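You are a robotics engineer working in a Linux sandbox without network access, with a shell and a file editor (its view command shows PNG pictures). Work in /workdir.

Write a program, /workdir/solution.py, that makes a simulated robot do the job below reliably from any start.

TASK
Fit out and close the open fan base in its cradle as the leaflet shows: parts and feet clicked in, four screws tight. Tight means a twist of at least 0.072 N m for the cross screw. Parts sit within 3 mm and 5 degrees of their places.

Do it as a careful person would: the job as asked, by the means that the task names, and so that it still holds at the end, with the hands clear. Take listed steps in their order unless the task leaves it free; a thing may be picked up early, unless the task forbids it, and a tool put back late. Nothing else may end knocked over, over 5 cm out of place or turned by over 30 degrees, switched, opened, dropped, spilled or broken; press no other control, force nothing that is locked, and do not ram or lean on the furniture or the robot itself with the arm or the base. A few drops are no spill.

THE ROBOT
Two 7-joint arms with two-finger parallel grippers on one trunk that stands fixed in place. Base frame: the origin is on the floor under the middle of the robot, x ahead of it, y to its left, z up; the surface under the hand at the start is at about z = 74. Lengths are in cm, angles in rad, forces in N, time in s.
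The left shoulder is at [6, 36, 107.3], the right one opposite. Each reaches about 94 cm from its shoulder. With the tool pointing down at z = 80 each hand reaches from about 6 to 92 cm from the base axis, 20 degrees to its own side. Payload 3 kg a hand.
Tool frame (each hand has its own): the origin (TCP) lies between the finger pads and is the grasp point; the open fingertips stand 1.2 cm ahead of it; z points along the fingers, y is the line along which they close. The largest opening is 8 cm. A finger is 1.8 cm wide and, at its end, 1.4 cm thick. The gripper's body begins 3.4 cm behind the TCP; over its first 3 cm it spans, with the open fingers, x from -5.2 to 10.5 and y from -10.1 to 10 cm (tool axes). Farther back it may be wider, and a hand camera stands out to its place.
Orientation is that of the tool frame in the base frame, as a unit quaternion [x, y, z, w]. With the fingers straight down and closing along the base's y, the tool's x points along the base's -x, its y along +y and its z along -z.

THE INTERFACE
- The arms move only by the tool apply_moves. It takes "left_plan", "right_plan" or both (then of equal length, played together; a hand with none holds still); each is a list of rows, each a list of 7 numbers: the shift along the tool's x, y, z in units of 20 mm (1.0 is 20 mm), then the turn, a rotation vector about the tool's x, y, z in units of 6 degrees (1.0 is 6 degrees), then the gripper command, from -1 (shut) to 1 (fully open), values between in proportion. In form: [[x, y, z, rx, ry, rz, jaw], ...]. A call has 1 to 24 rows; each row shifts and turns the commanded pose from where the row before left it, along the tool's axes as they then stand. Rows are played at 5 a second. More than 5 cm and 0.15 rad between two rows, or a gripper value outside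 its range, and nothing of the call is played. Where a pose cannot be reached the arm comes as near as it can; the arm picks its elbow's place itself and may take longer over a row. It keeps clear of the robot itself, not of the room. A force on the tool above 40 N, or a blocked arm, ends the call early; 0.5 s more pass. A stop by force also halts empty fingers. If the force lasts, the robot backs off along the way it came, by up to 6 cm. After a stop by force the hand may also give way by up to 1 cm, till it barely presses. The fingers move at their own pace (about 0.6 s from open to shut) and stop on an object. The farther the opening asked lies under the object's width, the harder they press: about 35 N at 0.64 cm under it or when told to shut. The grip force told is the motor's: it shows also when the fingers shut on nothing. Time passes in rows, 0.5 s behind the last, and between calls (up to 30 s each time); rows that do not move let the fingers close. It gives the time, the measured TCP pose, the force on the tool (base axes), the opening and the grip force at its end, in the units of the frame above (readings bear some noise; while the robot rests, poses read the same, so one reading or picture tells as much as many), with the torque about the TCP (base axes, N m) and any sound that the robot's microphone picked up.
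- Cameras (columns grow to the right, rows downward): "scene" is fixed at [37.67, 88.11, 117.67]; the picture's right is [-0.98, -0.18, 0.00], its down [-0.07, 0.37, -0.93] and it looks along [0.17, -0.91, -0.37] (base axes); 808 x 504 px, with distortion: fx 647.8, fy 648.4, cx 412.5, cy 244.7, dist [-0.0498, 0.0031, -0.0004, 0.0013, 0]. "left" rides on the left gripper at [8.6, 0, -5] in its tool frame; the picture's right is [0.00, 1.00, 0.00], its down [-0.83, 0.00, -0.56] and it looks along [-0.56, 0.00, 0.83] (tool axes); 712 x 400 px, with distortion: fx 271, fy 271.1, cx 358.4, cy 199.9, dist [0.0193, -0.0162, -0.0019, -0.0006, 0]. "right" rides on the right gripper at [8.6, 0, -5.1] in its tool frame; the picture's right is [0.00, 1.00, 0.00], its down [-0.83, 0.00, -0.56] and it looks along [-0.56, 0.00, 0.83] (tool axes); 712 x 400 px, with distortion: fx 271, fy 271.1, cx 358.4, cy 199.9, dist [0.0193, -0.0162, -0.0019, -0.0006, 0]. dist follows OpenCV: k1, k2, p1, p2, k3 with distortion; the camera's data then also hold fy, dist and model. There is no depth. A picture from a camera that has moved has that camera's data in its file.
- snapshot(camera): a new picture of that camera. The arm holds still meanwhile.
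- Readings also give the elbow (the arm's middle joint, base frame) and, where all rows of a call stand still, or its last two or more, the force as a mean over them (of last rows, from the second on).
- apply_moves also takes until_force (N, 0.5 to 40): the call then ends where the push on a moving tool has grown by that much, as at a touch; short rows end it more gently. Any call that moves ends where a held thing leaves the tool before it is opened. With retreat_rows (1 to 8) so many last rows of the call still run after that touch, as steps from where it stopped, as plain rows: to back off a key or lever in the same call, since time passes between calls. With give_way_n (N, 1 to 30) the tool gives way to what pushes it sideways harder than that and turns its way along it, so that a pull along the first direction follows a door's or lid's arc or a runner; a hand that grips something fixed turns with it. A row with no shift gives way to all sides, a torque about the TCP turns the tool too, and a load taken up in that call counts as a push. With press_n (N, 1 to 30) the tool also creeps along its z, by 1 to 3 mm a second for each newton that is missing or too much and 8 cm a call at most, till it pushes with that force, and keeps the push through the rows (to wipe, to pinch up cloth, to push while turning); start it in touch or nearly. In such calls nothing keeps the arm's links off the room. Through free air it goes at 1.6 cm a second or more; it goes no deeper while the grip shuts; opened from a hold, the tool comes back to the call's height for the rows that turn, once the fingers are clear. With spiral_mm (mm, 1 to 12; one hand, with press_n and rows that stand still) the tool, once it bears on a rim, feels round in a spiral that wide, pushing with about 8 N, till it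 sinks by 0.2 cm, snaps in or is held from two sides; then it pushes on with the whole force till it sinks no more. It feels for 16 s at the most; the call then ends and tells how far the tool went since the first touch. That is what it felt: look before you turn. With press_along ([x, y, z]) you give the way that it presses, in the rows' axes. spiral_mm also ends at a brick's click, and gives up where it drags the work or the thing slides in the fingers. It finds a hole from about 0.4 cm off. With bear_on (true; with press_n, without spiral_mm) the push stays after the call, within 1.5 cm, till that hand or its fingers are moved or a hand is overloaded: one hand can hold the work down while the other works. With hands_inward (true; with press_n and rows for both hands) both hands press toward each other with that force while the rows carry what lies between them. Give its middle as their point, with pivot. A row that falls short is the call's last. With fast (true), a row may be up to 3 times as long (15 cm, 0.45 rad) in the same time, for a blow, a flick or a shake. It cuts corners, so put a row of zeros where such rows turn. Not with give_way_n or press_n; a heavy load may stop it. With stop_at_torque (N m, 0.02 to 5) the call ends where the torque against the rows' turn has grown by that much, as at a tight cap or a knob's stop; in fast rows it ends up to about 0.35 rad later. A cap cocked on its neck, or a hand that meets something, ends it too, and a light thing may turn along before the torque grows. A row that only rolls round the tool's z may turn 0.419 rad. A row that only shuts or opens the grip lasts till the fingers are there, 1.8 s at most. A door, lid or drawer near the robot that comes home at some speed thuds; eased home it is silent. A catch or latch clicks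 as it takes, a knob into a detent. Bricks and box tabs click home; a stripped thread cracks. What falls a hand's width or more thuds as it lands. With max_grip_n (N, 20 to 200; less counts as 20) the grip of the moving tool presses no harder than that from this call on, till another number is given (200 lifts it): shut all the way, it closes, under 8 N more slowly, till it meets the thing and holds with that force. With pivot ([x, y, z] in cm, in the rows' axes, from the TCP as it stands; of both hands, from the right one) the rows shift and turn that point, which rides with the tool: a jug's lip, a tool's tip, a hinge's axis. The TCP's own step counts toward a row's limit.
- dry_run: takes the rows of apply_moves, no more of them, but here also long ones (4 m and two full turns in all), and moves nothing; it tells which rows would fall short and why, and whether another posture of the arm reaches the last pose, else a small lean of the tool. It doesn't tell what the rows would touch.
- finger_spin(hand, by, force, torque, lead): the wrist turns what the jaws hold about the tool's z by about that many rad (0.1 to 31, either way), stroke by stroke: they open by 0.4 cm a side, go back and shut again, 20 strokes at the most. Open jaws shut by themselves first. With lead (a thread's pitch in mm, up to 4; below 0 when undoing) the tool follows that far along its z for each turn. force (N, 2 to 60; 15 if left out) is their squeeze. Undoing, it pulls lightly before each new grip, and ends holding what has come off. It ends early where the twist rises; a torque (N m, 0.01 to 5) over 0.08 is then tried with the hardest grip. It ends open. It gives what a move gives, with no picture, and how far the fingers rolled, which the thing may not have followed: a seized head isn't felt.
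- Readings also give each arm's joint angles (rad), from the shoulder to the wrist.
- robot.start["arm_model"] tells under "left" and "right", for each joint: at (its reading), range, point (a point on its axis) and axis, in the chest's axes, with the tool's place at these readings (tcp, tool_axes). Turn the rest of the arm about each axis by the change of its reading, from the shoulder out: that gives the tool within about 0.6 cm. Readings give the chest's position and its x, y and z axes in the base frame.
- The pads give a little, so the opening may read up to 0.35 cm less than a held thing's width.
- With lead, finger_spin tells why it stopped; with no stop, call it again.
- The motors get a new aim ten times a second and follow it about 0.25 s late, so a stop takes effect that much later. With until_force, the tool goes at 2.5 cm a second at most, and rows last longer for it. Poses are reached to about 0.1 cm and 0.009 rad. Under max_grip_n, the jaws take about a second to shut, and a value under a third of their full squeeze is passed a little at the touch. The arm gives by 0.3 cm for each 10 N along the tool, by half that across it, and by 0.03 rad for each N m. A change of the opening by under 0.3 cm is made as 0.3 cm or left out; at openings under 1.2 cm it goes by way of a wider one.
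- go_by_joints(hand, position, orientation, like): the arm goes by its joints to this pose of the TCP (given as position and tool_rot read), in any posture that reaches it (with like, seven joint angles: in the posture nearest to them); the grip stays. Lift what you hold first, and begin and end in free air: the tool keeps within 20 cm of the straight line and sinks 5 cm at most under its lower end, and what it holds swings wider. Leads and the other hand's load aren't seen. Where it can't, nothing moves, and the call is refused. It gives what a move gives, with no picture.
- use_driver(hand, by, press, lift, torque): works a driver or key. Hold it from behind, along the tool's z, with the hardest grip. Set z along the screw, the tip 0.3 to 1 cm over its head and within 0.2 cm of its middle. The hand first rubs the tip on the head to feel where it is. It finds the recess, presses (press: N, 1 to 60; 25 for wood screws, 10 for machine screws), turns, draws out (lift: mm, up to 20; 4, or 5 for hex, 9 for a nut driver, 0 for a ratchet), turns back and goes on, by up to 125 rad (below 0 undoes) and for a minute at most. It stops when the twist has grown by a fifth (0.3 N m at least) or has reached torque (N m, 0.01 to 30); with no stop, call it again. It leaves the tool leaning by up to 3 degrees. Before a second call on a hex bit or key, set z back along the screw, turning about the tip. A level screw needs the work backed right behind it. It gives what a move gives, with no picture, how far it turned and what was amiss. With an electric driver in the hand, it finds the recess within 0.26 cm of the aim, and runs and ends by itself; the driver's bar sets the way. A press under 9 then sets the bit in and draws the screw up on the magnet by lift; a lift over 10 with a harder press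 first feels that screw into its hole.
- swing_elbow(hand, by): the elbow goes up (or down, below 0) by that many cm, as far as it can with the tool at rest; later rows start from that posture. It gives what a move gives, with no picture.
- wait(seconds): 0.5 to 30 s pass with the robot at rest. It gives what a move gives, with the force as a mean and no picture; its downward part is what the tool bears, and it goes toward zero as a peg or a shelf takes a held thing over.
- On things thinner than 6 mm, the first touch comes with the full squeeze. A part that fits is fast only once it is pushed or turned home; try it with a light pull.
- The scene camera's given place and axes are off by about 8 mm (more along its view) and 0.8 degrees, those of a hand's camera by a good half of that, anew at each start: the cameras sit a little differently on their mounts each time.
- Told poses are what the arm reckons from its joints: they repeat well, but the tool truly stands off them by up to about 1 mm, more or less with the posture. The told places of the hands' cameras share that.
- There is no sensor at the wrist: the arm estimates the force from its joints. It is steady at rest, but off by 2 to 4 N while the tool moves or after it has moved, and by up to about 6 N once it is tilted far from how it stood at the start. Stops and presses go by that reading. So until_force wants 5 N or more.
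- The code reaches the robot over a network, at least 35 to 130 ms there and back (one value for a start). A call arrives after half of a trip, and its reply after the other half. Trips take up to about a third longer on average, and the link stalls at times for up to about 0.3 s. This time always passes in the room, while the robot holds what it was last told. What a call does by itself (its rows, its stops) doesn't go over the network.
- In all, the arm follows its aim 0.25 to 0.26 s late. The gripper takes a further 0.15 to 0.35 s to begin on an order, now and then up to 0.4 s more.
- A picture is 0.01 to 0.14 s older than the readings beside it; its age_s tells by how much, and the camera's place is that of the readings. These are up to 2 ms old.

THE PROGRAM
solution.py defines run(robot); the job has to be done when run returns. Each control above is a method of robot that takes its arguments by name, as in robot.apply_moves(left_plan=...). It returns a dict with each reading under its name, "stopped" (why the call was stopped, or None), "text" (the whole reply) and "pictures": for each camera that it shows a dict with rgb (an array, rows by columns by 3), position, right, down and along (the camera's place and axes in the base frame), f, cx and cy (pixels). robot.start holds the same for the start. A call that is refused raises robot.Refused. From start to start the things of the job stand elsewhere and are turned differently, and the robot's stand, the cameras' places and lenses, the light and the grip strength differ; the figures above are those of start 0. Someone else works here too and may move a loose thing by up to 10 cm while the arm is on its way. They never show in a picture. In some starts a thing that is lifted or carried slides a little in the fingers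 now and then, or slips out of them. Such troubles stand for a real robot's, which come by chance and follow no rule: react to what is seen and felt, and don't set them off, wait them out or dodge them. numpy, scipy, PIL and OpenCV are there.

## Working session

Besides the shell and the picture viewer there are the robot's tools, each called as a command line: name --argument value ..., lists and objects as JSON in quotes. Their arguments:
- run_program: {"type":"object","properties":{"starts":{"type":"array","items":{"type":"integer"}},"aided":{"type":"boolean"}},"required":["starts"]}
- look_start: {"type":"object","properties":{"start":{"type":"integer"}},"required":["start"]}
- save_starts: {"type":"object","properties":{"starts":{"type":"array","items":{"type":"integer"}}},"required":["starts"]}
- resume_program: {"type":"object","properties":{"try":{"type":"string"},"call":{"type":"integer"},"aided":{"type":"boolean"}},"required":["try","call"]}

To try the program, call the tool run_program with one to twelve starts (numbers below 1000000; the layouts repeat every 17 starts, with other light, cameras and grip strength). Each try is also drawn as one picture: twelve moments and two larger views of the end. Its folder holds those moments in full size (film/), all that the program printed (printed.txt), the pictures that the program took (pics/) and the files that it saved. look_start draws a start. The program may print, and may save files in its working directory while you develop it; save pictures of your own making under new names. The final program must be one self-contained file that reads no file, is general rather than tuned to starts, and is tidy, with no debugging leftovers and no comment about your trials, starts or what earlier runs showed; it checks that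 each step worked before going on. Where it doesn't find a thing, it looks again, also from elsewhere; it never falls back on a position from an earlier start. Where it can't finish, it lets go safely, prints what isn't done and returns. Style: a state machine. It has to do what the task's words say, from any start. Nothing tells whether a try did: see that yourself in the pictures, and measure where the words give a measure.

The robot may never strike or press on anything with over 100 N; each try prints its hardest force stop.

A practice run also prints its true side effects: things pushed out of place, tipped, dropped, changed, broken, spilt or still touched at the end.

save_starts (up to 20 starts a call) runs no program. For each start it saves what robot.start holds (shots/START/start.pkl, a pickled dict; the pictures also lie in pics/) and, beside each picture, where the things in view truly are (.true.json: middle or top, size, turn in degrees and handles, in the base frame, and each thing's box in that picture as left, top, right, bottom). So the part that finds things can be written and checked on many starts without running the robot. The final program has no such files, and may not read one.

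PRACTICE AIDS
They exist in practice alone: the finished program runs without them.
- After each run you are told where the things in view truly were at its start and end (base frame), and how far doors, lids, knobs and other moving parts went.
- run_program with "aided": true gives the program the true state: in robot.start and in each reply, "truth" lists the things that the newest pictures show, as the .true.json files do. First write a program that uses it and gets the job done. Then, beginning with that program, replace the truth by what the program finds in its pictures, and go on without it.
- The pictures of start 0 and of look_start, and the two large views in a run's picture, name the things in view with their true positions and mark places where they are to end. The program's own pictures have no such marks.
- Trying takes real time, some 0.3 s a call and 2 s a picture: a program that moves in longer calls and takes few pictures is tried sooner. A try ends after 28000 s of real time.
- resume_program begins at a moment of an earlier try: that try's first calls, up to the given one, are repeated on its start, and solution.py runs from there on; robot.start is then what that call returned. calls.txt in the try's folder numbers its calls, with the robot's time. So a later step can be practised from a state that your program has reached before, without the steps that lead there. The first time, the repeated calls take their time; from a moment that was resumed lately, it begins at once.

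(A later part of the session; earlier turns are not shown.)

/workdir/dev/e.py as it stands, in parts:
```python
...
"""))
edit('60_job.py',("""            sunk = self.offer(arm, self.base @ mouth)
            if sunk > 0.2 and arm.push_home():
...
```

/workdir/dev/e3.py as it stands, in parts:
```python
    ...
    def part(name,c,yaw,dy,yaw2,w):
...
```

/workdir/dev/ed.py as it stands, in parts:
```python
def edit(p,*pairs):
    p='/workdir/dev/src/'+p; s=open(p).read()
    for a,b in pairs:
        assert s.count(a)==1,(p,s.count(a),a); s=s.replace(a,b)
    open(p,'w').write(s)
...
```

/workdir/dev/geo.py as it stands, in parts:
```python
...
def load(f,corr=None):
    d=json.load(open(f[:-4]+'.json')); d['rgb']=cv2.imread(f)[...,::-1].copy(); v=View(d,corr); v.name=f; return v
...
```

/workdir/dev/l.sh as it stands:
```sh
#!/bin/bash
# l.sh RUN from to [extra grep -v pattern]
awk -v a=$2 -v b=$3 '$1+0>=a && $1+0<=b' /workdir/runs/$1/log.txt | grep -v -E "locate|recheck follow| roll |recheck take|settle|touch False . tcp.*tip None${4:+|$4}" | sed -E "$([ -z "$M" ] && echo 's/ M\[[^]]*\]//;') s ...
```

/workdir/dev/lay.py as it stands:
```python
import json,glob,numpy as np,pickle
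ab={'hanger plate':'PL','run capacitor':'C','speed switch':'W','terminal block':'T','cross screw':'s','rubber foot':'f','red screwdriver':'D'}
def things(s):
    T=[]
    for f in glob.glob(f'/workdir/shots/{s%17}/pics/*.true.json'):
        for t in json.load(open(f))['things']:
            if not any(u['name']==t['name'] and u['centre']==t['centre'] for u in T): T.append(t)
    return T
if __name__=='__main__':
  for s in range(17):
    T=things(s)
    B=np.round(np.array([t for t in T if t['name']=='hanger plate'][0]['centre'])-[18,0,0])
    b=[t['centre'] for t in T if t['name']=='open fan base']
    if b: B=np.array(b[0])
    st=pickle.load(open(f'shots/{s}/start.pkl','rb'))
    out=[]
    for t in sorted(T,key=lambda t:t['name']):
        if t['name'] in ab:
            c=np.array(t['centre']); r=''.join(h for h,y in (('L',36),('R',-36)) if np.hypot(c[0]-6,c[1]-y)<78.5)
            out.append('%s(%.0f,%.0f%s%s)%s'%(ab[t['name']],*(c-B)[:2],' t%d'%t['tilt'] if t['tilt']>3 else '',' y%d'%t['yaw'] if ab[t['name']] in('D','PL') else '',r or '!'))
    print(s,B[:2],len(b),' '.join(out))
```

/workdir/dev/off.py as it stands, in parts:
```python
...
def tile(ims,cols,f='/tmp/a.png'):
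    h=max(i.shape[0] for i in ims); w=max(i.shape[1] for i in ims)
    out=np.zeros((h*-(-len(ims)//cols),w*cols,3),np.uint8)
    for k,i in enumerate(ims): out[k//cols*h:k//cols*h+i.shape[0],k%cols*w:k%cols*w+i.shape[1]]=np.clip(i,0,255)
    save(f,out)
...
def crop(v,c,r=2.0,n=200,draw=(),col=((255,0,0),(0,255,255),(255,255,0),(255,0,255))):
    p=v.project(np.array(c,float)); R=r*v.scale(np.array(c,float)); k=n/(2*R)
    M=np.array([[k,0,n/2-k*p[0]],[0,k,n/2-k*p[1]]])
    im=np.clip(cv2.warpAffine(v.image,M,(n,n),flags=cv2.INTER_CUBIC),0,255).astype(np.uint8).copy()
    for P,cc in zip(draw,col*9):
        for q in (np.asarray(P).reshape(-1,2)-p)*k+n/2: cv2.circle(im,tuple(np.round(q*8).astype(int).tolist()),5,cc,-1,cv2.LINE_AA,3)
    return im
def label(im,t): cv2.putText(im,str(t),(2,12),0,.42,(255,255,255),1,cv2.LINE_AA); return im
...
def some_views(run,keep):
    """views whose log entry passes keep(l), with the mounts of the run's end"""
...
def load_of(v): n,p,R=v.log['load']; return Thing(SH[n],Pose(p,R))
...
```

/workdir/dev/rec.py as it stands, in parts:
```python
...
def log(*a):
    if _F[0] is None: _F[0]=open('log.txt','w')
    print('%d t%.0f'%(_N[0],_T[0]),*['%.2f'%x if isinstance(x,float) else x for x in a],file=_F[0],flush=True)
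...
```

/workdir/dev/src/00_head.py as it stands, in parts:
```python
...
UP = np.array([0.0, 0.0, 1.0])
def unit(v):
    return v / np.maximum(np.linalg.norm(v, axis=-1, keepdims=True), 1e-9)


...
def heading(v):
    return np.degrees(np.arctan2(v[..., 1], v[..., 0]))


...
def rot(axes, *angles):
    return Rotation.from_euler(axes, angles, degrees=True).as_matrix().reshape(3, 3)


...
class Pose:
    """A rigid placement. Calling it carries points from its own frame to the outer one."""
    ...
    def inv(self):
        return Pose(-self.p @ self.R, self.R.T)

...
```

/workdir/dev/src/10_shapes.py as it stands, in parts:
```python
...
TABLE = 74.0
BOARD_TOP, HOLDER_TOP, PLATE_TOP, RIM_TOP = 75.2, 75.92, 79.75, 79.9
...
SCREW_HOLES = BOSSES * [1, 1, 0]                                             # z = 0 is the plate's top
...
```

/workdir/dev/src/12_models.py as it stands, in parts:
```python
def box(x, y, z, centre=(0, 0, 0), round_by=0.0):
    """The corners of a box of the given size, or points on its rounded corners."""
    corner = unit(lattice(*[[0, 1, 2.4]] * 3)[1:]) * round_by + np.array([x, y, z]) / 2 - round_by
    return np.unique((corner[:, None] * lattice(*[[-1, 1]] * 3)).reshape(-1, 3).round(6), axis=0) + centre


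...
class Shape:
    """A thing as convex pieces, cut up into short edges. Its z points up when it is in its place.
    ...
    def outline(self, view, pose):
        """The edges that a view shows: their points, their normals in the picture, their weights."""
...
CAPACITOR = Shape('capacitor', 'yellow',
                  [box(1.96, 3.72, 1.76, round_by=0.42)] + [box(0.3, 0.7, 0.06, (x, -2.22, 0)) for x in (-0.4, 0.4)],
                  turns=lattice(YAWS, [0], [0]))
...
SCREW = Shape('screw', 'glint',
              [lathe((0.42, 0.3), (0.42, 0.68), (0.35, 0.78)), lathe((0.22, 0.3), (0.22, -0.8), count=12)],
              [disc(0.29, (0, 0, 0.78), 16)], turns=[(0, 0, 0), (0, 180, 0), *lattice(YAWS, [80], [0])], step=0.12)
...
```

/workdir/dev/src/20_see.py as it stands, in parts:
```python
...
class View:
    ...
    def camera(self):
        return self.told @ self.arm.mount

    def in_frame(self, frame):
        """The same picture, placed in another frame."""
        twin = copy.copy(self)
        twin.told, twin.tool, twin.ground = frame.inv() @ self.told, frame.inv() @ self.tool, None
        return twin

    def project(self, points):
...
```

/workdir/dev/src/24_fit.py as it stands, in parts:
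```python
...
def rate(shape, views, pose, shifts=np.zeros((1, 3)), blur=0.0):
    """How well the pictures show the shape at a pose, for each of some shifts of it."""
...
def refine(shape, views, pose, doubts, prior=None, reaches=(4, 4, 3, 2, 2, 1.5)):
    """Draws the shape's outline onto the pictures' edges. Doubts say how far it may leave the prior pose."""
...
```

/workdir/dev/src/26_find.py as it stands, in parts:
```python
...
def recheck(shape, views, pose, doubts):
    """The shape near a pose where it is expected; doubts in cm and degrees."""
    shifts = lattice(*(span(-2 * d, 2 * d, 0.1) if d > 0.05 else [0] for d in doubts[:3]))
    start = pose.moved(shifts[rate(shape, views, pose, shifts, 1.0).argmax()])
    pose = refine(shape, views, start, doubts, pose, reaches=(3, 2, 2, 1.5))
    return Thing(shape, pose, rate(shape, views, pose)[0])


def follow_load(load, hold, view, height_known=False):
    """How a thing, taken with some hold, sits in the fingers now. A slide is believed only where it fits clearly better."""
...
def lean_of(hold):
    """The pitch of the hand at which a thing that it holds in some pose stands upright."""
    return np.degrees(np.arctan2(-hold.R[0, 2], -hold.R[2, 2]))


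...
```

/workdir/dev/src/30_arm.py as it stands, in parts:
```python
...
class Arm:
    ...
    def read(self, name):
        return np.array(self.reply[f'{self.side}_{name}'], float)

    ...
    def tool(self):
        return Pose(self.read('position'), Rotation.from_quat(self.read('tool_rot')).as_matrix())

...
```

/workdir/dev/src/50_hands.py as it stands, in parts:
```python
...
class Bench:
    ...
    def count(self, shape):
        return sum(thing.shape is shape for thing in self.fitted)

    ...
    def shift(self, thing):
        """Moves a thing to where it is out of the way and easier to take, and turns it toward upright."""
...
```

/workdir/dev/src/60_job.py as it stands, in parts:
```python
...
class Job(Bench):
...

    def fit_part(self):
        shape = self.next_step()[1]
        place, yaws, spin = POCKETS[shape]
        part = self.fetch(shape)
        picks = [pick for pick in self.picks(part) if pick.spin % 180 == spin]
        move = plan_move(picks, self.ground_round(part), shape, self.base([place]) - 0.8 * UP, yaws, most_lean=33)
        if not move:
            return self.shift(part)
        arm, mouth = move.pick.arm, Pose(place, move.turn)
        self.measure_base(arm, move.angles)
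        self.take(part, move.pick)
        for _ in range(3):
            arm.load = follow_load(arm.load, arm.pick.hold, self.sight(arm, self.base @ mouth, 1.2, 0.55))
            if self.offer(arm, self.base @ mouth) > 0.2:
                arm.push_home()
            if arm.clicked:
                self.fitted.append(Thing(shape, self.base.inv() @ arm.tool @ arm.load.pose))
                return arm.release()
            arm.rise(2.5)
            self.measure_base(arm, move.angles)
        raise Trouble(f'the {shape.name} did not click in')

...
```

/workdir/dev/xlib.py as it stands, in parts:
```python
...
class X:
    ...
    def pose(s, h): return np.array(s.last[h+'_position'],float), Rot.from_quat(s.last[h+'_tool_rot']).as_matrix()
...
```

```bash
cd /workdir; dev/l.sh 038_start68 20 330 | head -150
```

```text
21 elbow [-4.78, -30.7, 137.69]
33 found plate 1 [(0.87, [77.3, 11.0, 74.1])]
33 found screwdriver 1 [(0.63, [56.6, -22.8, 75.3])]
33 found capacitor 1 [(0.87, [66.3, 34.8, 74.9])]
33 found terminal block 1 [(0.67, [46.1, 19.6, 74.9]), (0.33, [66.7, 20.9, 76.1]), (0.32, [51.9, 22.2, 76.1]), (0.28, [52.7, -0.2, 76.0])]
33 found switch 1 [(0.79, [40.9, 10.5, 75.0])]
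33 found foot 3 [(0.86, [76.4, 8.2, 75.3]), (0.78, [73.3, -1.6, 75.1]), (0.7, [77.7, -5.3, 75.2])]
33 found screw 4 [(0.59, [44.9, -8.1, 74.8]), (0.51, [45.2, 8.6, 74.8]), (0.44, [45.8, -16.3, 74.8]), (0.39, [78.1, 11.7, 76.1]), (0.25, [52.3, -2.0, 75.5]), (0.24, [52.1
39 inspect screw True [45.22 8.46 74.8] r[-5.4 0. 0.] tilt 0
45 inspect screw True [45.8 -16.23 74.8] r[-2.5 0. 0.] tilt 0
51 inspect screw True [78. 11.67 76.07] r[1.4 0. 0.] tilt 0
51 STATE fit_part cpu 26
57 inspect capacitor True [66.28 34.82 74.83] r[-170.7 0. 0.] tilt 0
57 plan fit_part l cost 5.6 lean 0 spin 270 pick [66.28 34.82 76.18] [99. -0. 0.] open 3.1 hold [0. 0. 1.35] -> [59.1 16.6 77.] [-90. 0. 0.] tilt 0
61 base [59, 61] 6 [59.05 10.96] -0.0
69 took capacitor 1.92 [0.03 0. 1.39] z[0. 0.]
72 recheck <genexpr> [72] capacitor 0.81 d [0.07 -0.01 -0.] [0.04 0. -1.39] r[90. -0.5 0.3]
72 recheck <genexpr> [72] capacitor 0.81 d [0.01 -0. -0.] [0.01 0.01 -1.35] r[90. -0.5 0.3]
72 load 0.88 [0.03 0. 1.39] z[0. 0.] -> [-0.24 -0.02 1.56] z[0.9 -0.2] SLID
77 touch True l tcp [59.05 16.76 79.75] tip [59.02 16.55 77.31] F[1.3 -1.1 0.3] w1.92
77 offer [59.06 16.56 77.8] sunk 0.49
78 press None l tcp [59.22 16.66 79.69] tip [59.21 16.45 77.25] F[-5.6 1.4 24.8] w1.92
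79 press None l tcp [59.25 16.62 79.65] tip [59.24 16.41 77.21] F[-5.5 1.3 30.5] w1.92
80 press None l tcp [59.12 16.66 79.68] tip [59.09 16.44 77.24] F[2.1 -1.4 2.9] w1.92
85 base [83, 85] 4 [59.18 10.91] 0.1
86 ! [] stopped in row 11 (left hand): the held thing left the tool; the commanded pose is now the measured one
86 TROUBLE the capacitor slipped from the fingers ['l tcp [59.19 16.17 81.69] tip [59.18 15.93 79.25] F[0.3 -0.2 -0.3] w0.72']
88 STATE search cpu 28
100 found capacitor 1 [(0.83, [59.1, 11.3, 78.2])]
106 inspect capacitor True [59. 11.32 78.2] r[-8.4 0.9 11.9] tilt 12
106 STATE fit_part cpu 44
112 inspect capacitor True [59.09 11.31 78.3] r[-3.5 0. 0.] tilt 0
112 plan fit_part l cost 4.3 lean 0 spin 270 pick [59.09 11.31 79.65] [-93. -0. 0.] open 3.1 hold [0. 0. 1.35] -> [59.2 16.5 77.] [-90. 0. 0.] tilt 0
116 base [114, 116] 6 [59.19 10.92] 0.1
125 took capacitor 1.92 [-0.04 0. 1.3] z[0. 0.]
127 recheck <genexpr> [127] capacitor 0.74 d [0.01 -0.02 0.] [0.06 -0.01 -1.29] r[90. -0.4 -0.3]
127 recheck <genexpr> [127] capacitor 0.73 d [0.1 -0.02 0.] [0.11 -0.01 -1.35] r[90. -0.6 -0.3]
127 load 0.82 [-0.04 0. 1.3] z[0. 0.] -> [-0.2 -0.02 1.57] z[-6.7 -0.2] SLID
132 touch True l tcp [59.17 16.94 79.63] tip [59.14 16.57 77.22] F[0.7 -0.4 1.4] w1.92
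132 offer [59.17 16.52 77.8] sunk 0.58
133 press None l tcp [59.23 16.8 79.48] tip [59.21 16.45 77.06] F[-6.5 0.3 25.5] w1.90
134 press None l tcp [59.24 16.8 79.48] tip [59.22 16.44 77.06] F[-7.8 0.5 29.6] w1.90
135 press None l tcp [59.2 16.9 79.49] tip [59.18 16.53 77.08] F[0.5 0. 3.5] w1.90
140 base [138, 140] 4 [59.2 10.98] -0.1
142 recheck <genexpr> [142] capacitor 0.82 d [0.1 0.01 0.] [0.47 -0.01 -1.53] r[89.9 -0.4 -0.]
142 recheck <genexpr> [142] capacitor 0.71 d [0.19 0.01 0.] [0.34 0.02 -1.34] r[90. -0.1 -6.5]
142 load 0.82 [-0.2 -0.02 1.57] z[-6.7 -0.2] -> [-0.29 -0.01 1.57] z[-6.6 -0.2] 
147 touch True l tcp [59.14 17.1 79.53] tip [59.12 16.62 77.12] F[0.2 -0.9 0.5] w1.90
147 offer [59.21 16.58 77.8] sunk 0.68
148 press None l tcp [59.19 17.07 79.46] tip [59.18 16.62 77.05] F[-9.2 1.7 25.4] w1.90
149 press None l tcp [59.2 17.05 79.46] tip [59.19 16.6 77.05] F[-8.2 1.4 29.4] w1.90
150 press None l tcp [59.15 17.07 79.48] tip [59.14 16.6 77.07] F[0.9 -1.3 3.2] w1.90
155 base [153, 155] 4 [59.15 10.98] 0.1
157 recheck <genexpr> [157] capacitor 0.74 d [0.01 -0.01 0.] [0.48 -0.04 -1.53] r[89.9 0.4 0.1]
157 recheck <genexpr> [157] capacitor 0.84 d [0.19 -0.02 0.] [0.34 -0.04 -1.34] r[90. 0.6 -6.3]
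157 load 0.84 [-0.29 -0.01 1.57] z[-6.6 -0.2] -> [-0.19 -0.02 1.37] z[-0.1 -0.] SLID
162 touch True l tcp [59.15 16.79 79.64] tip [59.14 16.6 77.39] F[0.3 -0.1 1.7] w1.90
162 offer [59.14 16.58 77.8] sunk 0.41
163 press None l tcp [59.23 16.75 79.6] tip [59.22 16.54 77.35] F[-5.9 3.6 25.1] w1.90
164 press None l tcp [59.24 16.74 79.57] tip [59.24 16.53 77.32] F[-8.1 4.5 29.7] w1.92
165 press None l tcp [59.19 16.74 79.59] tip [59.18 16.54 77.34] F[1.6 -0.6 3.5] w1.92
170 base [168, 170] 4 [59.18 10.95] -0.0
170 TROUBLE the capacitor did not click in ['l tcp [59.15 -3.98 84.63] tip [59.13 -4.16 82.38] F[0.7 0.1 1.1] w1.92']
171 STATE put_back cpu 48
173 touch True l tcp [59.15 11.28 79.61] tip [59.12 11.09 77.36] F[0.5 -1. 0.9] w1.92
175 STATE fit_part cpu 48
181 inspect capacitor True [59.25 11.47 78.37] r[-3.5 0. 0.] tilt 0
181 plan fit_part l cost 4.0 lean 0 spin 270 pick [59.25 11.47 79.72] [-94. -0. 0.] open 3.1 hold [0. 0. 1.35] -> [59.2 16.5 77.] [-90. 0. 0.] tilt 0
185 base [183, 185] 6 [59.17 10.94] 0.0
194 took capacitor 1.90 [0.1 0. 1.22] z[0. 0.]
196 recheck <genexpr> [196] capacitor 0.74 d [0.04 -0.01 -0.] [-0.05 -0.01 -1.22] r[90. -0.3 -0.1]
196 recheck <genexpr> [196] capacitor 0.77 d [0.07 -0.02 0.] [0.07 -0.01 -1.35] r[90. -0.4 -0.1]
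196 load 0.89 [0.1 0. 1.22] z[0. 0.] -> [-0.12 -0.02 1.62] z[-11.1 -0.1] SLID
201 touch True l tcp [59.24 17. 79.77] tip [59.21 16.58 77.32] F[1. -0.9 1.2] w1.90
201 offer [59.17 16.54 77.8] sunk 0.48
202 press None l tcp [59.28 16.96 79.72] tip [59.28 16.56 77.27] F[-6. 1.2 25.2] w1.90
203 press None l tcp [59.28 16.96 79.7] tip [59.27 16.54 77.25] F[-8.2 0.9 30.] w1.92
204 press None l tcp [59.23 17. 79.73] tip [59.2 16.56 77.29] F[0.6 -0.9 3.5] w1.92
209 base [207, 209] 4 [59.21 10.93] -0.2
211 recheck <genexpr> [211] capacitor 0.87 d [0.02 0.01 0.] [0.44 -0.02 -1.56] r[89.9 0.3 0.2]
211 recheck <genexpr> [211] capacitor 0.41 d [-0.04 -0.02 -0.] [0.21 -0.03 -1.33] r[90. 0.3 -10.9]
211 load 0.87 [-0.12 -0.02 1.62] z[-11.1 -0.1] -> [-0.14 -0.01 1.62] z[-11.1 -0.1] 
216 touch True l tcp [59.28 16.96 79.71] tip [59.27 16.52 77.27] F[0.6 -1.2 0.5] w1.92
216 offer [59.23 16.53 77.8] sunk 0.53
217 press None l tcp [59.29 16.94 79.69] tip [59.29 16.51 77.24] F[-8.6 1.6 25.6] w1.92
218 press None l tcp [59.29 16.92 79.68] tip [59.28 16.49 77.23] F[-10.4 2. 30.6] w1.92
219 press None l tcp [59.29 16.96 79.7] tip [59.28 16.51 77.26] F[-0.4 -1.3 3.1] w1.92
224 base [222, 224] 4 [59.21 10.92] -0.3
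226 recheck <genexpr> [226] capacitor 0.85 d [-0.05 0. 0.] [0.4 -0.01 -1.56] r[89.9 0. 0.1]
226 recheck <genexpr> [226] capacitor 0.47 d [0.05 -0.01 0.] [0.3 -0.02 -1.32] r[90. 0. -10.9]
226 load 0.85 [-0.14 -0.01 1.62] z[-11.1 -0.1] -> [-0.1 -0.01 1.61] z[-11. -0.1] 
231 touch True l tcp [59.25 16.92 79.71] tip [59.24 16.52 77.27] F[0.4 -0.3 0.6] w1.92
231 offer [59.24 16.52 77.8] sunk 0.53
232 press None l tcp [59.24 16.89 79.67] tip [59.24 16.51 77.22] F[-9.1 -1.2 23.9] w1.92
233 press None l tcp [59.25 16.72 79.4] tip [59.25 16.35 76.95] F[-9.6 -3.4 30.5] w1.92
234 press None l tcp [59.26 16.85 79.43] tip [59.25 16.46 76.99] F[-1.1 -3. 3.5] w1.92
239 base [237, 239] 4 [59.23 11.03] -0.2
239 TROUBLE the capacitor did not click in ['l tcp [59.18 -3.88 84.75] tip [59.18 -3.82 82.27] F[0.2 0.3 0.] w1.92']
240 STATE put_back cpu 51
242 touch True l tcp [59.2 11.42 79.64] tip [59.18 11.5 77.17] F[0.3 -0.1 0.1] w1.92
244 STATE fit_part cpu 51
250 inspect capacitor True [59.4 11.7 78.47] r[-4.9 0. 0.] tilt 0
250 plan fit_part l cost 4.0 lean 0 spin 270 pick [59.4 11.7 79.82] [-95. -0. 0.] open 3.1 hold [0. 0. 1.35] -> [59.2 16.6 77.] [-90. 0. 0.] tilt 0
254 base [252, 254] 6 [59.22 11.03] -0.2
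263 took capacitor 1.90 [-0.08 0. 1.27] z[0. 0.]
265 recheck <genexpr> [265] capacitor 0.73 d [0.06 -0.02 -0.] [0.15 -0.02 -1.27] r[90. -0. -0.2]
265 recheck <genexpr> [265] capacitor 0.74 d [0.22 -0.02 0.] [0.23 -0.02 -1.35] r[90. 0.1 -0.3]
265 load 0.89 [-0.08 0. 1.27] z[0. 0.] -> [-0.46 -0.03 1.77] z[-9.8 0.] SLID
267 ! [] stopped in row 1 (left hand): the held thing left the tool; the commanded pose is now the measured one
267 TROUBLE the capacitor slipped from the fingers ['l tcp [59.34 17.41 80.73] tip [59.31 16.65 78.18] F[1.7 -1.1 0.1] w0.00']
269 STATE search cpu 53
281 found capacitor 1 [(0.81, [59.2, 16.9, 78.1])]
287 inspect capacitor True [59.16 16.94 78.08] r[-0.3 -1. 8.2] tilt 8
287 STATE fit_part cpu 69
293 inspect capacitor True [59.2 16.93 78.21] r[0.7 0. 0.] tilt 0
293 plan fit_part l cost 4.3 lean 0 spin 270 pick [59.2 16.93 79.56] [-89. -0. 0.] open 3.1 hold [0. 0. 1.35] -> [59.2 16.6 77.] [-90. 0. 0.] tilt 0
297 base [295, 297] 6 [59.21 11.02] -0.2
304 took capacitor 1.92 [-0.04 0. 1.31] z[0. 0.]
306 recheck <genexpr> [306] capacitor 0.56 d [0.3 -0.02 0.01] [0.34 -0.01 -1.3] r[90. -0.4 -0.2]
306 recheck <genexpr> [306] capacitor 0.36 d [-0.09 0.02 -0.] [-0.08 0.03 -1.35] r[90. -0.4 -0.2]
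306 load 0.74 [-0.04 0. 1.31] z[0. 0.] -> [0.35 0.06 0.53] z[8.7 -0.2] SLID
311 touch True l tcp [59.13 16.28 79.64] tip [59.19 16.71 78.29] F[0.3 -0.4 0.7] w1.92
311 offer [59.22 16.62 77.8] sunk -0.49
316 base [314, 316] 4 [59.11 10.85] 0.2
318 recheck <genexpr> [318] capacitor 0.76 d [0.01 -0.05 -0.] [-0.41 0. -0.47] r[90. 0.2 0.]
318 recheck <genexpr> [318] capacitor 0.56 d [0.03 0.04 -0.] [-0.18 0.03 -1.34] r[90. 0.3 8.6]
318 load 0.91 [0.35 0.06 0.53] z[8.7 -0.2] -> [-0.17 0.04 1.26] z[-7.2 0.] SLID
323 touch True l tcp [59.14 16.81 79.27] tip [59.18 16.5 77.16] F[0.6 -0.7 2.8] w1.92
323 offer [59.09 16.45 77.8] sunk 0.64
324 ! ['heard: snap'] None
324 press None l tcp [59.14 16.78 79.1] tip [59.19 16.47 76.98] F[-4.7 1.1 25.7] w1.92
325 press None l tcp [59.1 16.82 79.12] tip [59.15 16.52 77.] F[1.9 -0.8 4.] w1.92
327 STATE fit_part cpu 72
```

```bash
cd /workdir; cat > dev/t66.py <<'E'
from off import *
run='038_start68'
V=some_views(run,lambda l:l['n'] in (72,127,157,196,265,318))
ims=[]
for n,v in V.items():
    L=load_of(v); r=follow_load(L,L.pose,v)
    P=[v.project(CAPACITOR.outline(v,v.tool@p)[0]) for p in (L.pose,r.pose)]
    ims.append(label(crop(v,v.tool(L.pose.p),3.0,420,P),'%d %s %.2f'%(n,r.pose.p,r.score)))
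tile(ims,3)
E
cd dev; ulimit -v 3000000; timeout 300 python t66.py; cd ..
python - <<'E'
import glob,re
for f in sorted(glob.glob('/workdir/runs/03[1-8]_start*/log.txt')):
    for b in open(f).read().split('STATE '):
        if b.startswith('fit_part') and ('SLID' in b or b.count(' offer ')>1):
            nm=re.findall(r'took (\w+)',b)[0]
            out=[]
            for l in b.splitlines():
                if ' load ' in l: out.append(re.sub(r'\s+',' ',l.split('load')[1]))
                if ' offer ' in l: out.append('sunk'+l.split('sunk')[1])
                if 'snap' in l: out.append('SNAP')
            if '036_start7' not in f and '038_start68' not in f: print(f.split('/')[-2],nm,' |'.join(out)[:330])
E
```

```text
031_start39 terminal  0.74 [-0.02 0. 1.09] z[0. 0.] -> [-0. 0.04 1.09] z[-0. 0.]  |sunk 0.10 | 0.75 [-0. 0.04 1.09] z[-0. 0.] -> [-0.01 0.04 1.09] z[-0. 0.1]  |sunk 0.55 |SNAP
031_start45 switch  0.69 [-0. 0. 0.96] z[0. 0.] -> [-0.04 0.02 0.96] z[0.1 0. ]  |sunk 0.73 | 0.66 [-0.04 0.02 0.96] z[0.1 0. ] -> [-0.03 0.02 0.96] z[0.3 0. ]  |sunk 0.72 | 0.67 [-0.03 0.02 0.96] z[0.3 0. ] -> [-0.02 0.02 0.97] z[0.4 0.1]  |sunk 0.71 |SNAP
031_start45 terminal  0.67 [-0.01 0. 1.02] z[0. 0.] -> [-0.04 0.02 1.02] z[ 0. -0.]  |sunk 0.67 | 0.66 [-0.04 0.02 1.02] z[ 0. -0.] -> [-0.03 0.02 1.02] z[-0.1 -0.1]  |sunk 0.64 | 0.66 [-0.03 0.02 1.02] z[-0.1 -0.1] -> [-0.01 0.02 1.01] z[ 0. -0.1]  |sunk 0.64 |SNAP
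032_start54 switch  0.68 [0.02 0. 1.21] z[0. 0.] -> [-0.06 0.04 1.54] z[ 1.1 -2.2] SLID |sunk 0.65 |SNAP
035_start6 capacitor  0.88 [-0.33 0. 1.34] z[3. 0.] -> [-0.73 0.01 1.67] z[6.7 4.7] SLID |sunk 0.59 | 0.90 [-0.73 0.01 1.67] z[6.7 4.7] -> [-0.64 -0.03 1.62] z[-0.8 0.2]  |sunk 0.49 | 0.89 [-0.64 -0.03 1.62] z[-0.8 0.2] -> [-0.55 -0. 1.54] z[-8.9 -0.1]  |sunk 0.46
036_start13 capacitor  0.89 [0.03 0. 1.37] z[0. 0.] -> [-0.41 0.01 1.75] z[4.4 4.7] SLID |sunk 0.63 | 0.88 [-0.41 0.01 1.75] z[4.4 4.7] -> [-0.26 -0.01 1.6 ] z[-3.2 0.2] SLID |sunk 0.51 | 0.86 [-0.26 -0.01 1.6 ] z[-3.2 0.2] -> [-0.17 0.01 1.42] z[-10.3 -0. ] SLID |sunk 0.43
036_start2 switch  0.66 [0.05 0. 1.31] z[0. 0.] -> [-0.01 0.01 1.3 ] z[0.3 0.1]  |sunk 0.14 | 0.66 [-0.01 0.01 1.3 ] z[0.3 0.1] -> [-0.01 0.01 1.3 ] z[0.6 0.1]  |sunk 0.59 |SNAP
```

View /tmp/a.png

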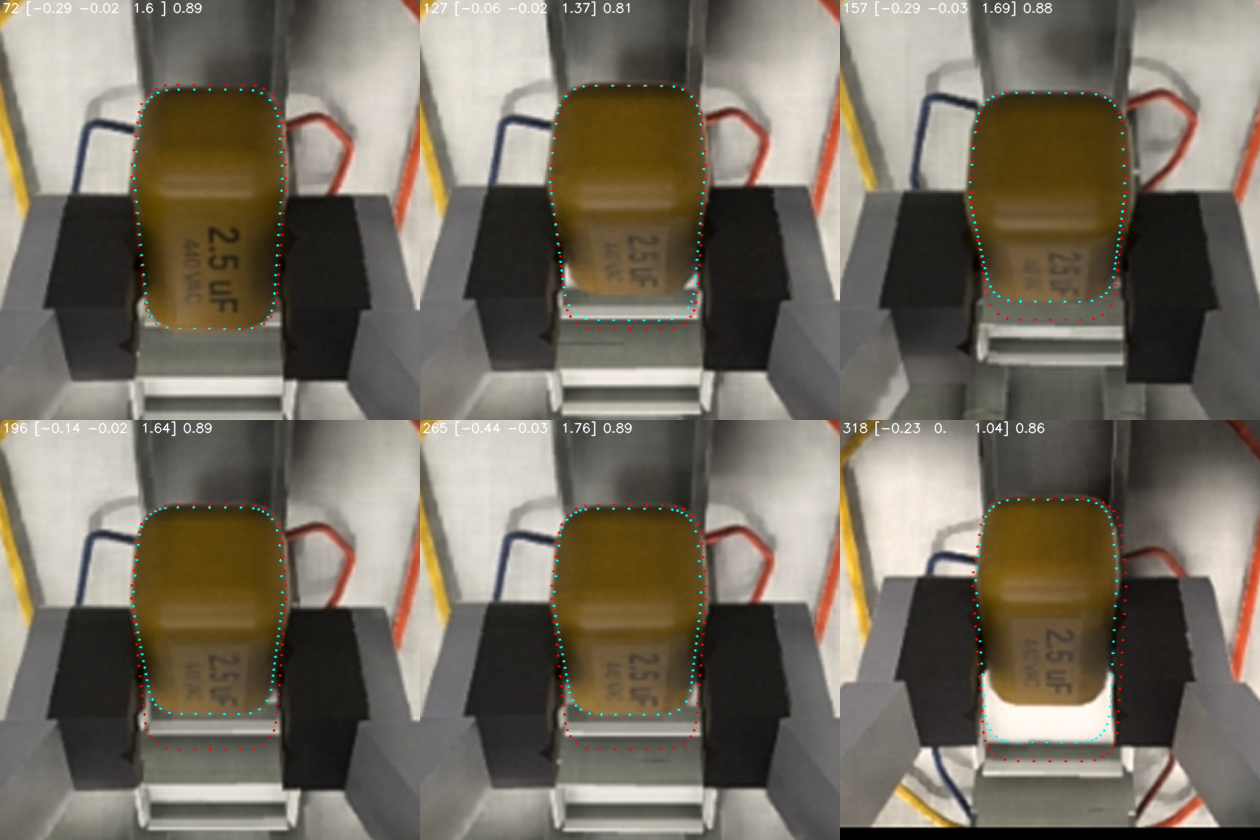

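```bash
cd /workdir; cat > dev/t67.py <<'E'
from off import *
C={'now':CAPACITOR}
pins=CAPACITOR.pieces[1:]
for k,(x,y,z,r) in {'a':(1.96,3.72,1.76,.5),'b':(1.94,3.66,1.72,.42),'c':(1.92,3.68,1.72,.48)}.items(): C[k]=Shape('capacitor','yellow',[box(x,y,z,round_by=r)]+pins)
R=collections.defaultdict(list)
for d in sorted(glob.glob('/workdir/runs/03[1-48]_start*')):
    run=d.split('/')[-1]; seen=set()
    def keep(l):
        ok=l['load'] and l['load'][0] in('capacitor','switch','terminal block') and 'sight' in l['tag'] and l['load'][0] not in seen
        if ok: seen.add(l['load'][0])
        return ok
    for n,view in some_views(run,keep).items():
        L=load_of(view); frame=Pose(view.tool.p, rot('Z', heading(view.tool.R[:, 1]) - 90)); views=[view.in_frame(frame)]; hand=views[0].tool
        for k,sh in (C.items() if L.shape is CAPACITOR else [('',L.shape)]):
            f=recheck(sh,views,hand@L.pose,(0.08,0.08,0.01,.8,.3,.3)); p=f.pose
            for _ in range(3): p=refine(sh,views,p,(.3,.05,.3,.8,4,.3),reaches=(3,2,2,1.5))
            ray=unit(f.pose.p-views[0].camera.p)
            R[L.shape.name+k].append(((p.p-(hand@L.pose).p)@ray,f.score,rate(sh,views,p)[0]-f.score,lean_of(hand.inv()@p)-lean_of(L.pose)))
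for k,v in R.items():
    v=np.array(v); print(k,len(v),'mean',v.mean(0),'sd',v.std(0),'max',v.max(0),'min',v.min(0))
E
cd dev; ulimit -v 3000000; timeout 550 python t67.py; cd ..; python - <<'E'
import glob,re,collections
D=collections.defaultdict(list)
for f in sorted(glob.glob('/workdir/runs/03[1-8]_start*/log.txt')):
    for b in open(f).read().split('STATE '):
        if b.startswith('fit_part') and ' offer ' in b:
            nm=re.findall(r'took (\w+)',b)[0]
            for c in b.split(' offer ')[1:]:
                D[nm,'snap' in c].append(float(re.findall(r'sunk (\S+)',c)[0]))
for k,v in sorted(D.items()): print(k,sorted(v))
E
```

```text
('capacitor', False) [-0.49, -0.0, 0.17, 0.17, 0.24, 0.25, 0.3, 0.31, 0.41, 0.43, 0.46, 0.48, 0.49, 0.49, 0.49, 0.51, 0.53, 0.53, 0.53, 0.55, 0.56, 0.57, 0.58, 0.59, 0.63, 0.64, 0.67, 0.67, 0.68, 0.68, 0.68, 0.8]
('capacitor', True) [0.47, 0.64, 0.64, 0.65, 0.65, 0.65, 0.66, 0.66, 0.67, 0.68, 0.68, 0.69, 0.69, 0.69, 0.69, 0.69, 0.69, 0.7, 0.7, 0.7, 0.7, 0.7, 0.7, 0.7, 0.71, 0.71, 0.71, 0.72, 0.72, 0.72, 0.73, 0.73, 0.73, 0.74, 0.75, 0.75, 0.76, 0.8, 0.86]
('switch', False) [0.14, 0.72, 0.73]
('switch', True) [0.24, 0.56, 0.59, 0.65, 0.65, 0.65, 0.65, 0.65, 0.65, 0.66, 0.66, 0.66, 0.66, 0.66, 0.67, 0.67, 0.67, 0.67, 0.68, 0.68, 0.68, 0.68, 0.68, 0.68, 0.69, 0.69, 0.69, 0.69, 0.69, 0.69, 0.7, 0.71, 0.71, 0.71, 0.71, 0.72, 0.74, 0.77, 0.81]
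('terminal', False) [0.1, 0.64, 0.67]
('terminal', True) [0.53, 0.55, 0.55, 0.57, 0.58, 0.59, 0.59, 0.59, 0.59, 0.6, 0.6, 0.6, 0.61, 0.61, 0.62, 0.62, 0.62, 0.62, 0.62, 0.62, 0.63, 0.63, 0.63, 0.63, 0.63, 0.64, 0.64, 0.64, 0.64, 0.64, 0.64, 0.64, 0.64, 0.64, 0.64, 0.65, 0.65, 0.66, 0.67]
```

```bash
cd /workdir; tail -12 dev/off.py; cd dev; ulimit -v 3000000; timeout 100 python - <<'E'
import pickle,collections
L=pickle.load(open('/workdir/runs/038_start68/views.pkl','rb'))
print(collections.Counter((l['load'] and l['load'][0],tuple(l['tag'][:2])) for l in L if l['load']))
E
```

```text
    for i,(l,f) in enumerate(zip(L,fs)):
        if keep(l) or i<2:
            a=A[l['side']]; a.reply=l['reply']; a.skew=l.get('skew',a.skew); v=View(load_pic(f),a); v.log=l; v.n=l['n']
            if keep(l): V[l['n']]=v
    return V
def load_of(v): n,p,R=v.log['load']; return Thing(SH[n],Pose(p,R))
def drawn(v,things,k=1):
    im=np.clip(v.image,0,255).astype(np.uint8).copy()
    for t,c in zip(things,((255,255,0),(0,255,255),(255,0,255))):
        for q in v.project(t.shape.outline(v,t.pose)[0]): cv2.circle(im,tuple(np.round(q*8).astype(int).tolist()),7,c,-1,cv2.LINE_AA,3)
    return im
def state_before(run,n): return load_state(run,max(k for k in (int(os.path.basename(f)[5:-4]) for f in glob.glob(f'/workdir/runs/{run}/state*.pkl')) if k<=n))
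Counter({('capacitor', ('look_down_at', 'look_at_ends')): 16, ('screw', ('probe', 'stick_in')): 11, ('screw', ('sight', 'stick_in')): 11, ('capacitor', ('sight', 'fit_part')): 10, ('foot', ('probe', 'stick_in')): 5, ('foot', ('sight', 'stick_in')): 5, ('screwdriver', ('show_driver', 'swivel')): 4, ('screwdriver', ('show_driver', 'tighten')): 4, ('switch', ('sight', 'fit_part')): 1, ('terminal block', ('sight', 'fit_part')): 1, ('plate', ('sight', 'fit_plate')): 1})
```

```bash
cd /workdir/dev; python - <<'E'
s=open('t67.py').read()
a=s.index("    def keep(l):"); b=s.index("    for n,view in some")
s=s[:a]+"""    first={}
    for l in pickle.load(open(d+'/views.pkl','rb')):
        if l['load'] and l['load'][0] in('capacitor','switch','terminal block') and 'sight' in l['tag']: first.setdefault(l['load'][0],l['n'])
    keep=lambda l:l['n'] in first.values()
"""+s[b:]
open('t67.py','w').write(s)
E
ulimit -v 3000000; time timeout 500 python t67.py
```

```text
capacitornow 30 mean [ 0.19  0.77  0.03 -0.67] sd [0.14 0.07 0.02 1.41] max [0.43 0.89 0.08 2.32] min [-0.04  0.64 -0.01 -3.15]
capacitora 30 mean [-0.03  0.79  0.   -0.24] sd [0.13 0.08 0.02 1.43] max [0.18 0.9  0.07 1.88] min [-0.29  0.65 -0.03 -3.16]
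capacitorb 30 mean [ 0.04  0.79  0.01 -0.74] sd [0.14 0.08 0.01 1.52] max [0.27 0.91 0.03 2.  ] min [-0.17  0.66 -0.02 -3.88]
capacitorc 30 mean [-0.15  0.79  0.   -0.07] sd [0.13 0.09 0.03 1.53] max [0.02 0.91 0.14 2.37] min [-0.5   0.58 -0.08 -2.7 ]
switch 30 mean [0.06 0.66 0.02 0.02] sd [0.06 0.08 0.08 0.9 ] max [0.25 0.72 0.4  1.48] min [-0.04  0.25 -0.04 -1.13]
terminal block 30 mean [-0.06  0.69  0.01  0.45] sd [0.12 0.06 0.02 0.98] max [0.19 0.78 0.07 2.74] min [-0.36  0.51 -0.03 -1.29]
real	0m13.690s
user	0m13.254s
sys	0m0.344s
```

```bash
cd /workdir; python - <<'E'
import sys; sys.path.insert(0,'/workdir/dev'); from ed import *
edit('12_models.py',("box(1.96, 3.72, 1.76, round_by=0.42)","box(1.95, 3.69, 1.74, round_by=0.46)"))
edit('60_job.py',("""        if not move:
            return self.shift(part)
""","""        if not move or part.pose.p[2] > TABLE + 1.5:
            return self.shift(part)
"""),("""    def fit_part(self):
""","""    def fit_part(self):
        \"\"\"Clicks the next part into its pocket. One that lies awkwardly, or not on the bench, is first laid down flat.\"\"\"
"""))
E
dev/l.sh 038_start68 595 640 recheck | tail -32; echo =====; dev/l.sh 038_start72 485 545 recheck | tail -36
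```

```text
630 ! [] stopped in row 4 (left hand): the force on the tool passed its limit at 40 N (the readings are from after the stop); the commanded pose is now the measured one
635 touch True l tcp [56.72 21.08 81.44] tip None F[0.5 -0.7 1.6] w0.00
636 STATE set_screw cpu 103
=====
494 touch True r tcp [56.43 -8.22 81.38] tip None F[-1.1 -0.4 1.8] w0.00
495 STATE set_screw cpu 67
501 inspect screw True [60.37 -13.92 74.32] r[0.3 -0.1 79.] tilt 79
501 plan fill_hole None
501 plan plan_racking r cost 23.8 lean -66 spin 90 pick [60.38 -14.58 75.47] [90. 13. -0.] open 2.0 hold [-0.38 0. 1.26] -> [65.4 -18.3 75.7] [-60. -66. 0.] tilt 0
511 took screw 0.80 [-0.32 0. 1.32] z[66. 0.]
514 touch True r tcp [67.06 -18.19 77.55] tip [66.52 -17.27 75.92] F[2.3 -1.1 1.5] w0.80
516 load 0.65 [-0.32 -0. 1.32] z[66. 0.] -> [-0.34 0.02 1.27] z[66. 0.1] 
518 spot 518 hole None
519 ! [] stopped in row 1 (right hand): the force on the tool passed its limit at 40 N (the readings are from after the stop); the commanded pose is now the measured one
520 TROUBLE the right arm stopped: stopped in row 1 (right hand): the force on the tool passed its limit at 40 N (the readings are from after the stop); the commanded pos
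521 STATE put_back cpu 70
521 plan plan_racking r cost 23.8 lean -66 spin 90 pick [60.38 -14.58 75.47] [90. 13. -0.] open 2.0 hold [-0.38 0. 1.26] -> [65.4 -18.3 75.7] [-60. -66. 0.] tilt 0
523 touch True r tcp [67.42 -19.34 77.58] tip [66.92 -18.44 75.95] F[1.4 -3. 2.2] w0.80
525 load 0.68 [-0.37 0.02 1.29] z[66. 0.1] -> [-0.37 0.02 1.29] z[66. 0.1] 
527 spot 527 hole None
532 touch True r tcp [66.02 -19.17 77.24] tip [65.52 -18.27 75.58] F[3.5 -4.5 1.7] w0.80
532 offer [65.4 -18.31 75.92] sunk 0.34
534 STATE set_screw cpu 71
540 inspect screw True [65.49 -18.26 75.99] r[1.5 0. 0.] tilt 0
540 plan fill_hole r cost 2.8 lean 0 spin 300 pick [65.49 -18.26 77.36] [-58. -0. 0.] open 2.0 hold [0. 0. 1.38] -> [61.7 11.2 79.1] [-45. 0. 0.] tilt 0
```

```bash
cd /workdir; dev/l.sh 038_start74 455 640 "recheck <gen" | grep -v -E "elbow" | head -90
```

```text
455 load 0.60 [-0.42 0. 1.39] z[3. 0.] -> [-0.44 0.02 1.39] z[3. 1.9] 
457 base [457] 3 [58.97 -8.78] -0.2
457 spot 457 eye [-0.02 -0. 0.]
462 touch True r tcp [56.46 0.98 81.95] tip [56.39 1.35 79.74] F[0.4 2.5 1.7] w0.78
462 offer [56.49 1.35 79.75] sunk 0.01
465 touch True r tcp [55.19 -2.22 81.98] tip [55.13 -1.86 79.77] F[2.4 -0.2 0.3] w0.78
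467 load 0.57 [-0.44 0.01 1.41] z[3. 1.9] -> [-0.46 0.01 1.41] z[3. 2.6] 
469 base [469] 1 [59.19 -8.84] 1.2
469 spot 469 eye [0. -0.16 0.]
474 touch True r tcp [56.6 0.62 81.97] tip [56.52 1. 79.74] F[3.1 0.8 0.9] w0.78
474 offer [56.47 1.05 79.75] sunk 0.01
477 touch True r tcp [55.16 -2.37 81.95] tip [55.09 -1.99 79.72] F[2.3 0.1 2.1] w0.78
479 load 0.60 [-0.45 0.01 1.38] z[3. 2.6] -> [-0.43 0.02 1.38] z[3. 3.4] 
481 base [481] 1 [59.18 -8.82] 1.1
481 spot 481 eye [-0. -0.13 0.]
483 touch True r tcp [56.59 0.92 81.99] tip [56.48 1.27 79.79] F[2.4 0.6 2.1] w0.78
483 offer [56.49 1.12 79.75] sunk -0.04
486 touch True r tcp [55.36 -2.32 82.33] tip [55.26 -1.97 80.13] F[-0.2 0.8 -1.1] w0.78
488 load 0.59 [-0.45 -0.01 1.76] z[3. 3.4] -> [-0.95 -0. 1.78] z[-1.5 -2.3] SLID
490 base [490] 3 [59.06 -8.74] 0.1
490 spot 490 eye [0. -0.03 0.]
494 touch True r tcp [56.51 0.3 81.97] tip [56.57 1.29 79.42] F[0.1 -0.6 1.8] w0.78
494 offer [56.54 1.35 79.75] sunk 0.33
496 STATE run_down cpu 77
498 base [498] 3 [59. -8.73] -0.2
498 recheck find_head [498] screw head 0.01 d [0.09 0.15 0.] [56.63 1.55 79.9] r[-0.2 0. -0.]
503 touch True r tcp [56.62 1.44 82.57] tip None F[1.2 -0.1 3.1] w1.79
515 touch True r tcp [56.64 1.41 82.6] tip None F[2.1 -0.3 1.2] w0.00
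516 TROUBLE a screw has left its hole ['r tcp [56.58 1.31 83.72] tip None F[2.2 -0.7 -1.8] w0.00']
518 STATE search cpu 77
531 found screw 1 [(0.44, [56.8, 0.8, 80.5]), (0.25, [67.4, -1.3, 75.6]), (0.21, [59.6, -6.6, 80.1]), (0.2, [58.4, -6.5, 80.1])]
537 inspect screw True [56.83 0.71 80.63] r[3.6 0. 0.] tilt 0
537 STATE set_screw cpu 84
543 inspect screw True [56.8 0.71 80.63] r[-0. 0. 0.] tilt 0
543 plan fill_hole r cost 2.6 lean 0 spin 150 pick [56.8 0.71 81.96] [150. -0. 0.] open 2.0 hold [0. 0. 1.33] -> [56.5 1.4 79.1] [150. 0. 0.] tilt 0
552 took screw 0.81 [0.08 0. 1.22] z[0. 0.]
554 touch True r tcp [56.46 -2.04 81.85] tip [56.51 -2.08 79.83] F[1.6 1.6 2.7] w0.81
556 load 0.68 [0.08 -0. 1.3] z[0. 0.] -> [-0.02 0.02 1.3] z[-0. -0.8] 
558 base [558] 2 [58.9 -8.78] -0.6
558 spot 558 eye [0.03 -0.02 0.]
563 touch True r tcp [56.58 1.34 81.14] tip [56.57 1.33 79.04] F[-0.3 0.2 1.8] w0.81
563 offer [56.54 1.35 79.75] sunk 0.71
565 STATE run_down cpu 90
567 base [567] 3 [59.06 -8.72] -0.6
567 recheck find_head [567] screw head 0.53 d [-0.13 -0.04 -0.] [56.54 1.39 79.9] r[-0.6 0. 0.]
570 touch True r tcp [56.57 1.39 81.11] tip None F[0.8 -2.1 1.3] w1.79
614 touch True r tcp [56.66 1.45 81.42] tip None F[-0.5 0.1 2.1] w0.00
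615 STATE set_screw cpu 91
621 inspect screw True [70.26 -16.4 74.31] r[92. -0.1 80.5] tilt 81
621 plan fill_hole None
621 plan plan_racking None
621 plan shift r cost 18.8 lean -75 spin 90 pick [70.37 -16.39 75.39] [182. 6. -0.] open 2.0 hold [-0.01 0. 1.09] -> [38. -3. 74.] [15. -4. 0.] tilt 71
629 took screw 0.78 [0.11 0. 1.04] z[75. 0.]
630 ! [] stopped in row 19 (right hand): the held thing left the tool; the commanded pose is now the measured one
630 TROUBLE the screw slipped from the fingers ['r tcp [43.5 -20.44 76.97] tip [43.79 -19.84 75.73] F[0.1 -1.7 0.1] w0.00']
632 STATE search cpu 97
```

```bash
cd /workdir; dev/l.sh 038_start74 326 455 "recheck <gen" | grep -v -E "elbow" | head -50; cat dev/p.py | head -30; cat > dev/t68.py <<'E'
from off import *
run='038_start74'
V=some_views(run,lambda l:l['n'] in (455,457,467,469,481,488,490,498))
ims=[]
for n,v in V.items():
    B=Pose(*v.log['base']); H=v.project(B(SCREW_HOLES+PLATE_TOP*UP))
    if v.log['load']:
        L=load_of(v); P=[v.project(SCREW.outline(v,v.tool@L.pose)[0]),H]; c=v.tool(L.pose.p)
    else: P=[H]; c=B(SCREW_HOLES[0]+PLATE_TOP*UP)
    ims.append(label(crop(v,c,3.0,330,P),n))
tile(ims,4)
E
cd dev; ulimit -v 3000000; timeout 300 python t68.py
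```

```text
326 ! [] stopped in row 5 (left hand): the held thing left the tool; the commanded pose is now the measured one
326 TROUBLE the screw slipped from the fingers ['l tcp [48.67 -17.68 81.25] tip [48.68 -17.67 79.24] F[1.5 0.5 2.2] w0.00']
328 STATE search cpu 61
340 found screw 1 [(0.57, [47.9, -17.8, 74.8])]
346 inspect screw True [47.83 -17.82 74.84] r[3.2 0. 0.] tilt 0
346 STATE set_screw cpu 63
352 inspect screw True [47.82 -17.8 74.83] r[3.6 0. 0.] tilt 0
352 plan fill_hole l cost 2.9 lean 0 spin 0 pick [47.82 -17.8 76.15] [4. -0. 0.] open 2.0 hold [0. 0. 1.33] -> [56.9 -18.1 79.1] [-120. 0. 0.] tilt 0
361 took screw 0.81 [0.03 0. 1.28] z[0. 0.]
363 touch True l tcp [56.93 -15.61 81.93] tip [56.94 -15.58 79.85] F[1.7 -1.2 3.] w0.81
365 load 0.65 [0.03 0. 1.38] z[0. 0.] -> [-0.15 0.02 1.39] z[-4.4 -0.4] 
367 base [367] 2 [59.03 -8.7] -0.4
367 spot 367 eye None
369 touch True l tcp [57.01 -17.87 81.9] tip [56.89 -18.1 79.72] F[0.2 -0.5 4.2] w0.81
369 offer [56.97 -18.08 79.75] sunk 0.03
372 touch True l tcp [57.18 -15.34 81.89] tip [57.06 -15.57 79.71] F[2.7 0.8 2.2] w0.81
374 load 0.72 [-0.15 0.02 1.36] z[-4.4 -0.4] -> [-0.09 0.02 1.35] z[-4.4 0.7] 
376 base [376] 2 [59.02 -8.7] -0.4
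376 spot 376 eye None
381 touch True l tcp [56.96 -18.08 81.17] tip [56.87 -18.28 79.03] F[3.3 -2.5 4.4] w0.81
381 offer [56.96 -18.08 79.75] sunk 0.72
383 STATE run_down cpu 70
385 base [385] 2 [59.08 -8.62] -0.4
385 recheck find_head [385] screw head 0.58 d [-0.11 -0.09 -0.] [56.91 -18.1 79.9] r[-0.4 -0. 0.]
390 touch True l tcp [56.87 -18.12 81.08] tip None F[2.6 -1.1 2.3] w1.79
435 touch True l tcp [56.98 -18.09 81.38] tip None F[0.8 -1. 2.7] w0.00
436 STATE set_screw cpu 70
442 inspect screw True [50.77 -24.38 74.8] r[0.6 0. 0.] tilt 0
442 plan fill_hole r cost 5.7 lean -3 spin 90 pick [50.77 -24.74 76.19] [91. -3. 0.] open 2.0 hold [-0.43 0. 1.37] -> [56.6 1.5 79.1] [90. -3. 0.] tilt 0
451 took screw 0.78 [-0.42 0. 1.34] z[3. 0.]
453 touch True r tcp [55.36 -2.09 81.96] tip [55.37 -1.75 79.8] F[0.4 0.2 2.] w0.78
455 load 0.60 [-0.42 0. 1.39] z[3. 0.] -> [-0.44 0.02 1.39] z[3. 1.9] 
# p.py RUN cols scale n...   (call numbers of snapshots) -> /tmp/a.png
import sys,glob,os,pickle,cv2,numpy as np
d=glob.glob('/workdir/runs/'+sys.argv[1])[0]; cols=int(sys.argv[2]); k=float(sys.argv[3])
L=pickle.load(open(d+'/views.pkl','rb'))
fs=[f for f in sorted(glob.glob(d+'/pics/*.png'),key=lambda f:int(os.path.basename(f).split('_')[0])) if not os.path.basename(f).startswith('000') and 'scene' not in f]
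F={l['n']:f for l,f in zip(L,fs)}; ims=[]
for a in sys.argv[4:]:
    n,_,b=a.partition(':'); n=str(min(F,key=lambda k:abs(k-int(n)))); im=cv2.imread(F[int(n)])
    if b=='c': b='256,130,456,330'
    if b: x0,y0,x1,y1=map(int,b.split(',')); im=im[y0:y1,x0:x1]
    im=cv2.resize(im,None,fx=k,fy=k,interpolation=cv2.INTER_CUBIC if k>1 else cv2.INTER_AREA); cv2.putText(im,n,(3,14),0,.5,(0,255,255),1,cv2.LINE_AA); ims.append(im)
h=max(i.shape[0] for i in ims); w=max(i.shape[1] for i in ims); out=np.zeros((h*-(-len(ims)//cols),w*cols,3),np.uint8)
for j,i in enumerate(ims): out[j//cols*h:j//cols*h+i.shape[0],j%cols*w:j%cols*w+i.shape[1]]=i
cv2.imwrite('/tmp/a.png',out)
```

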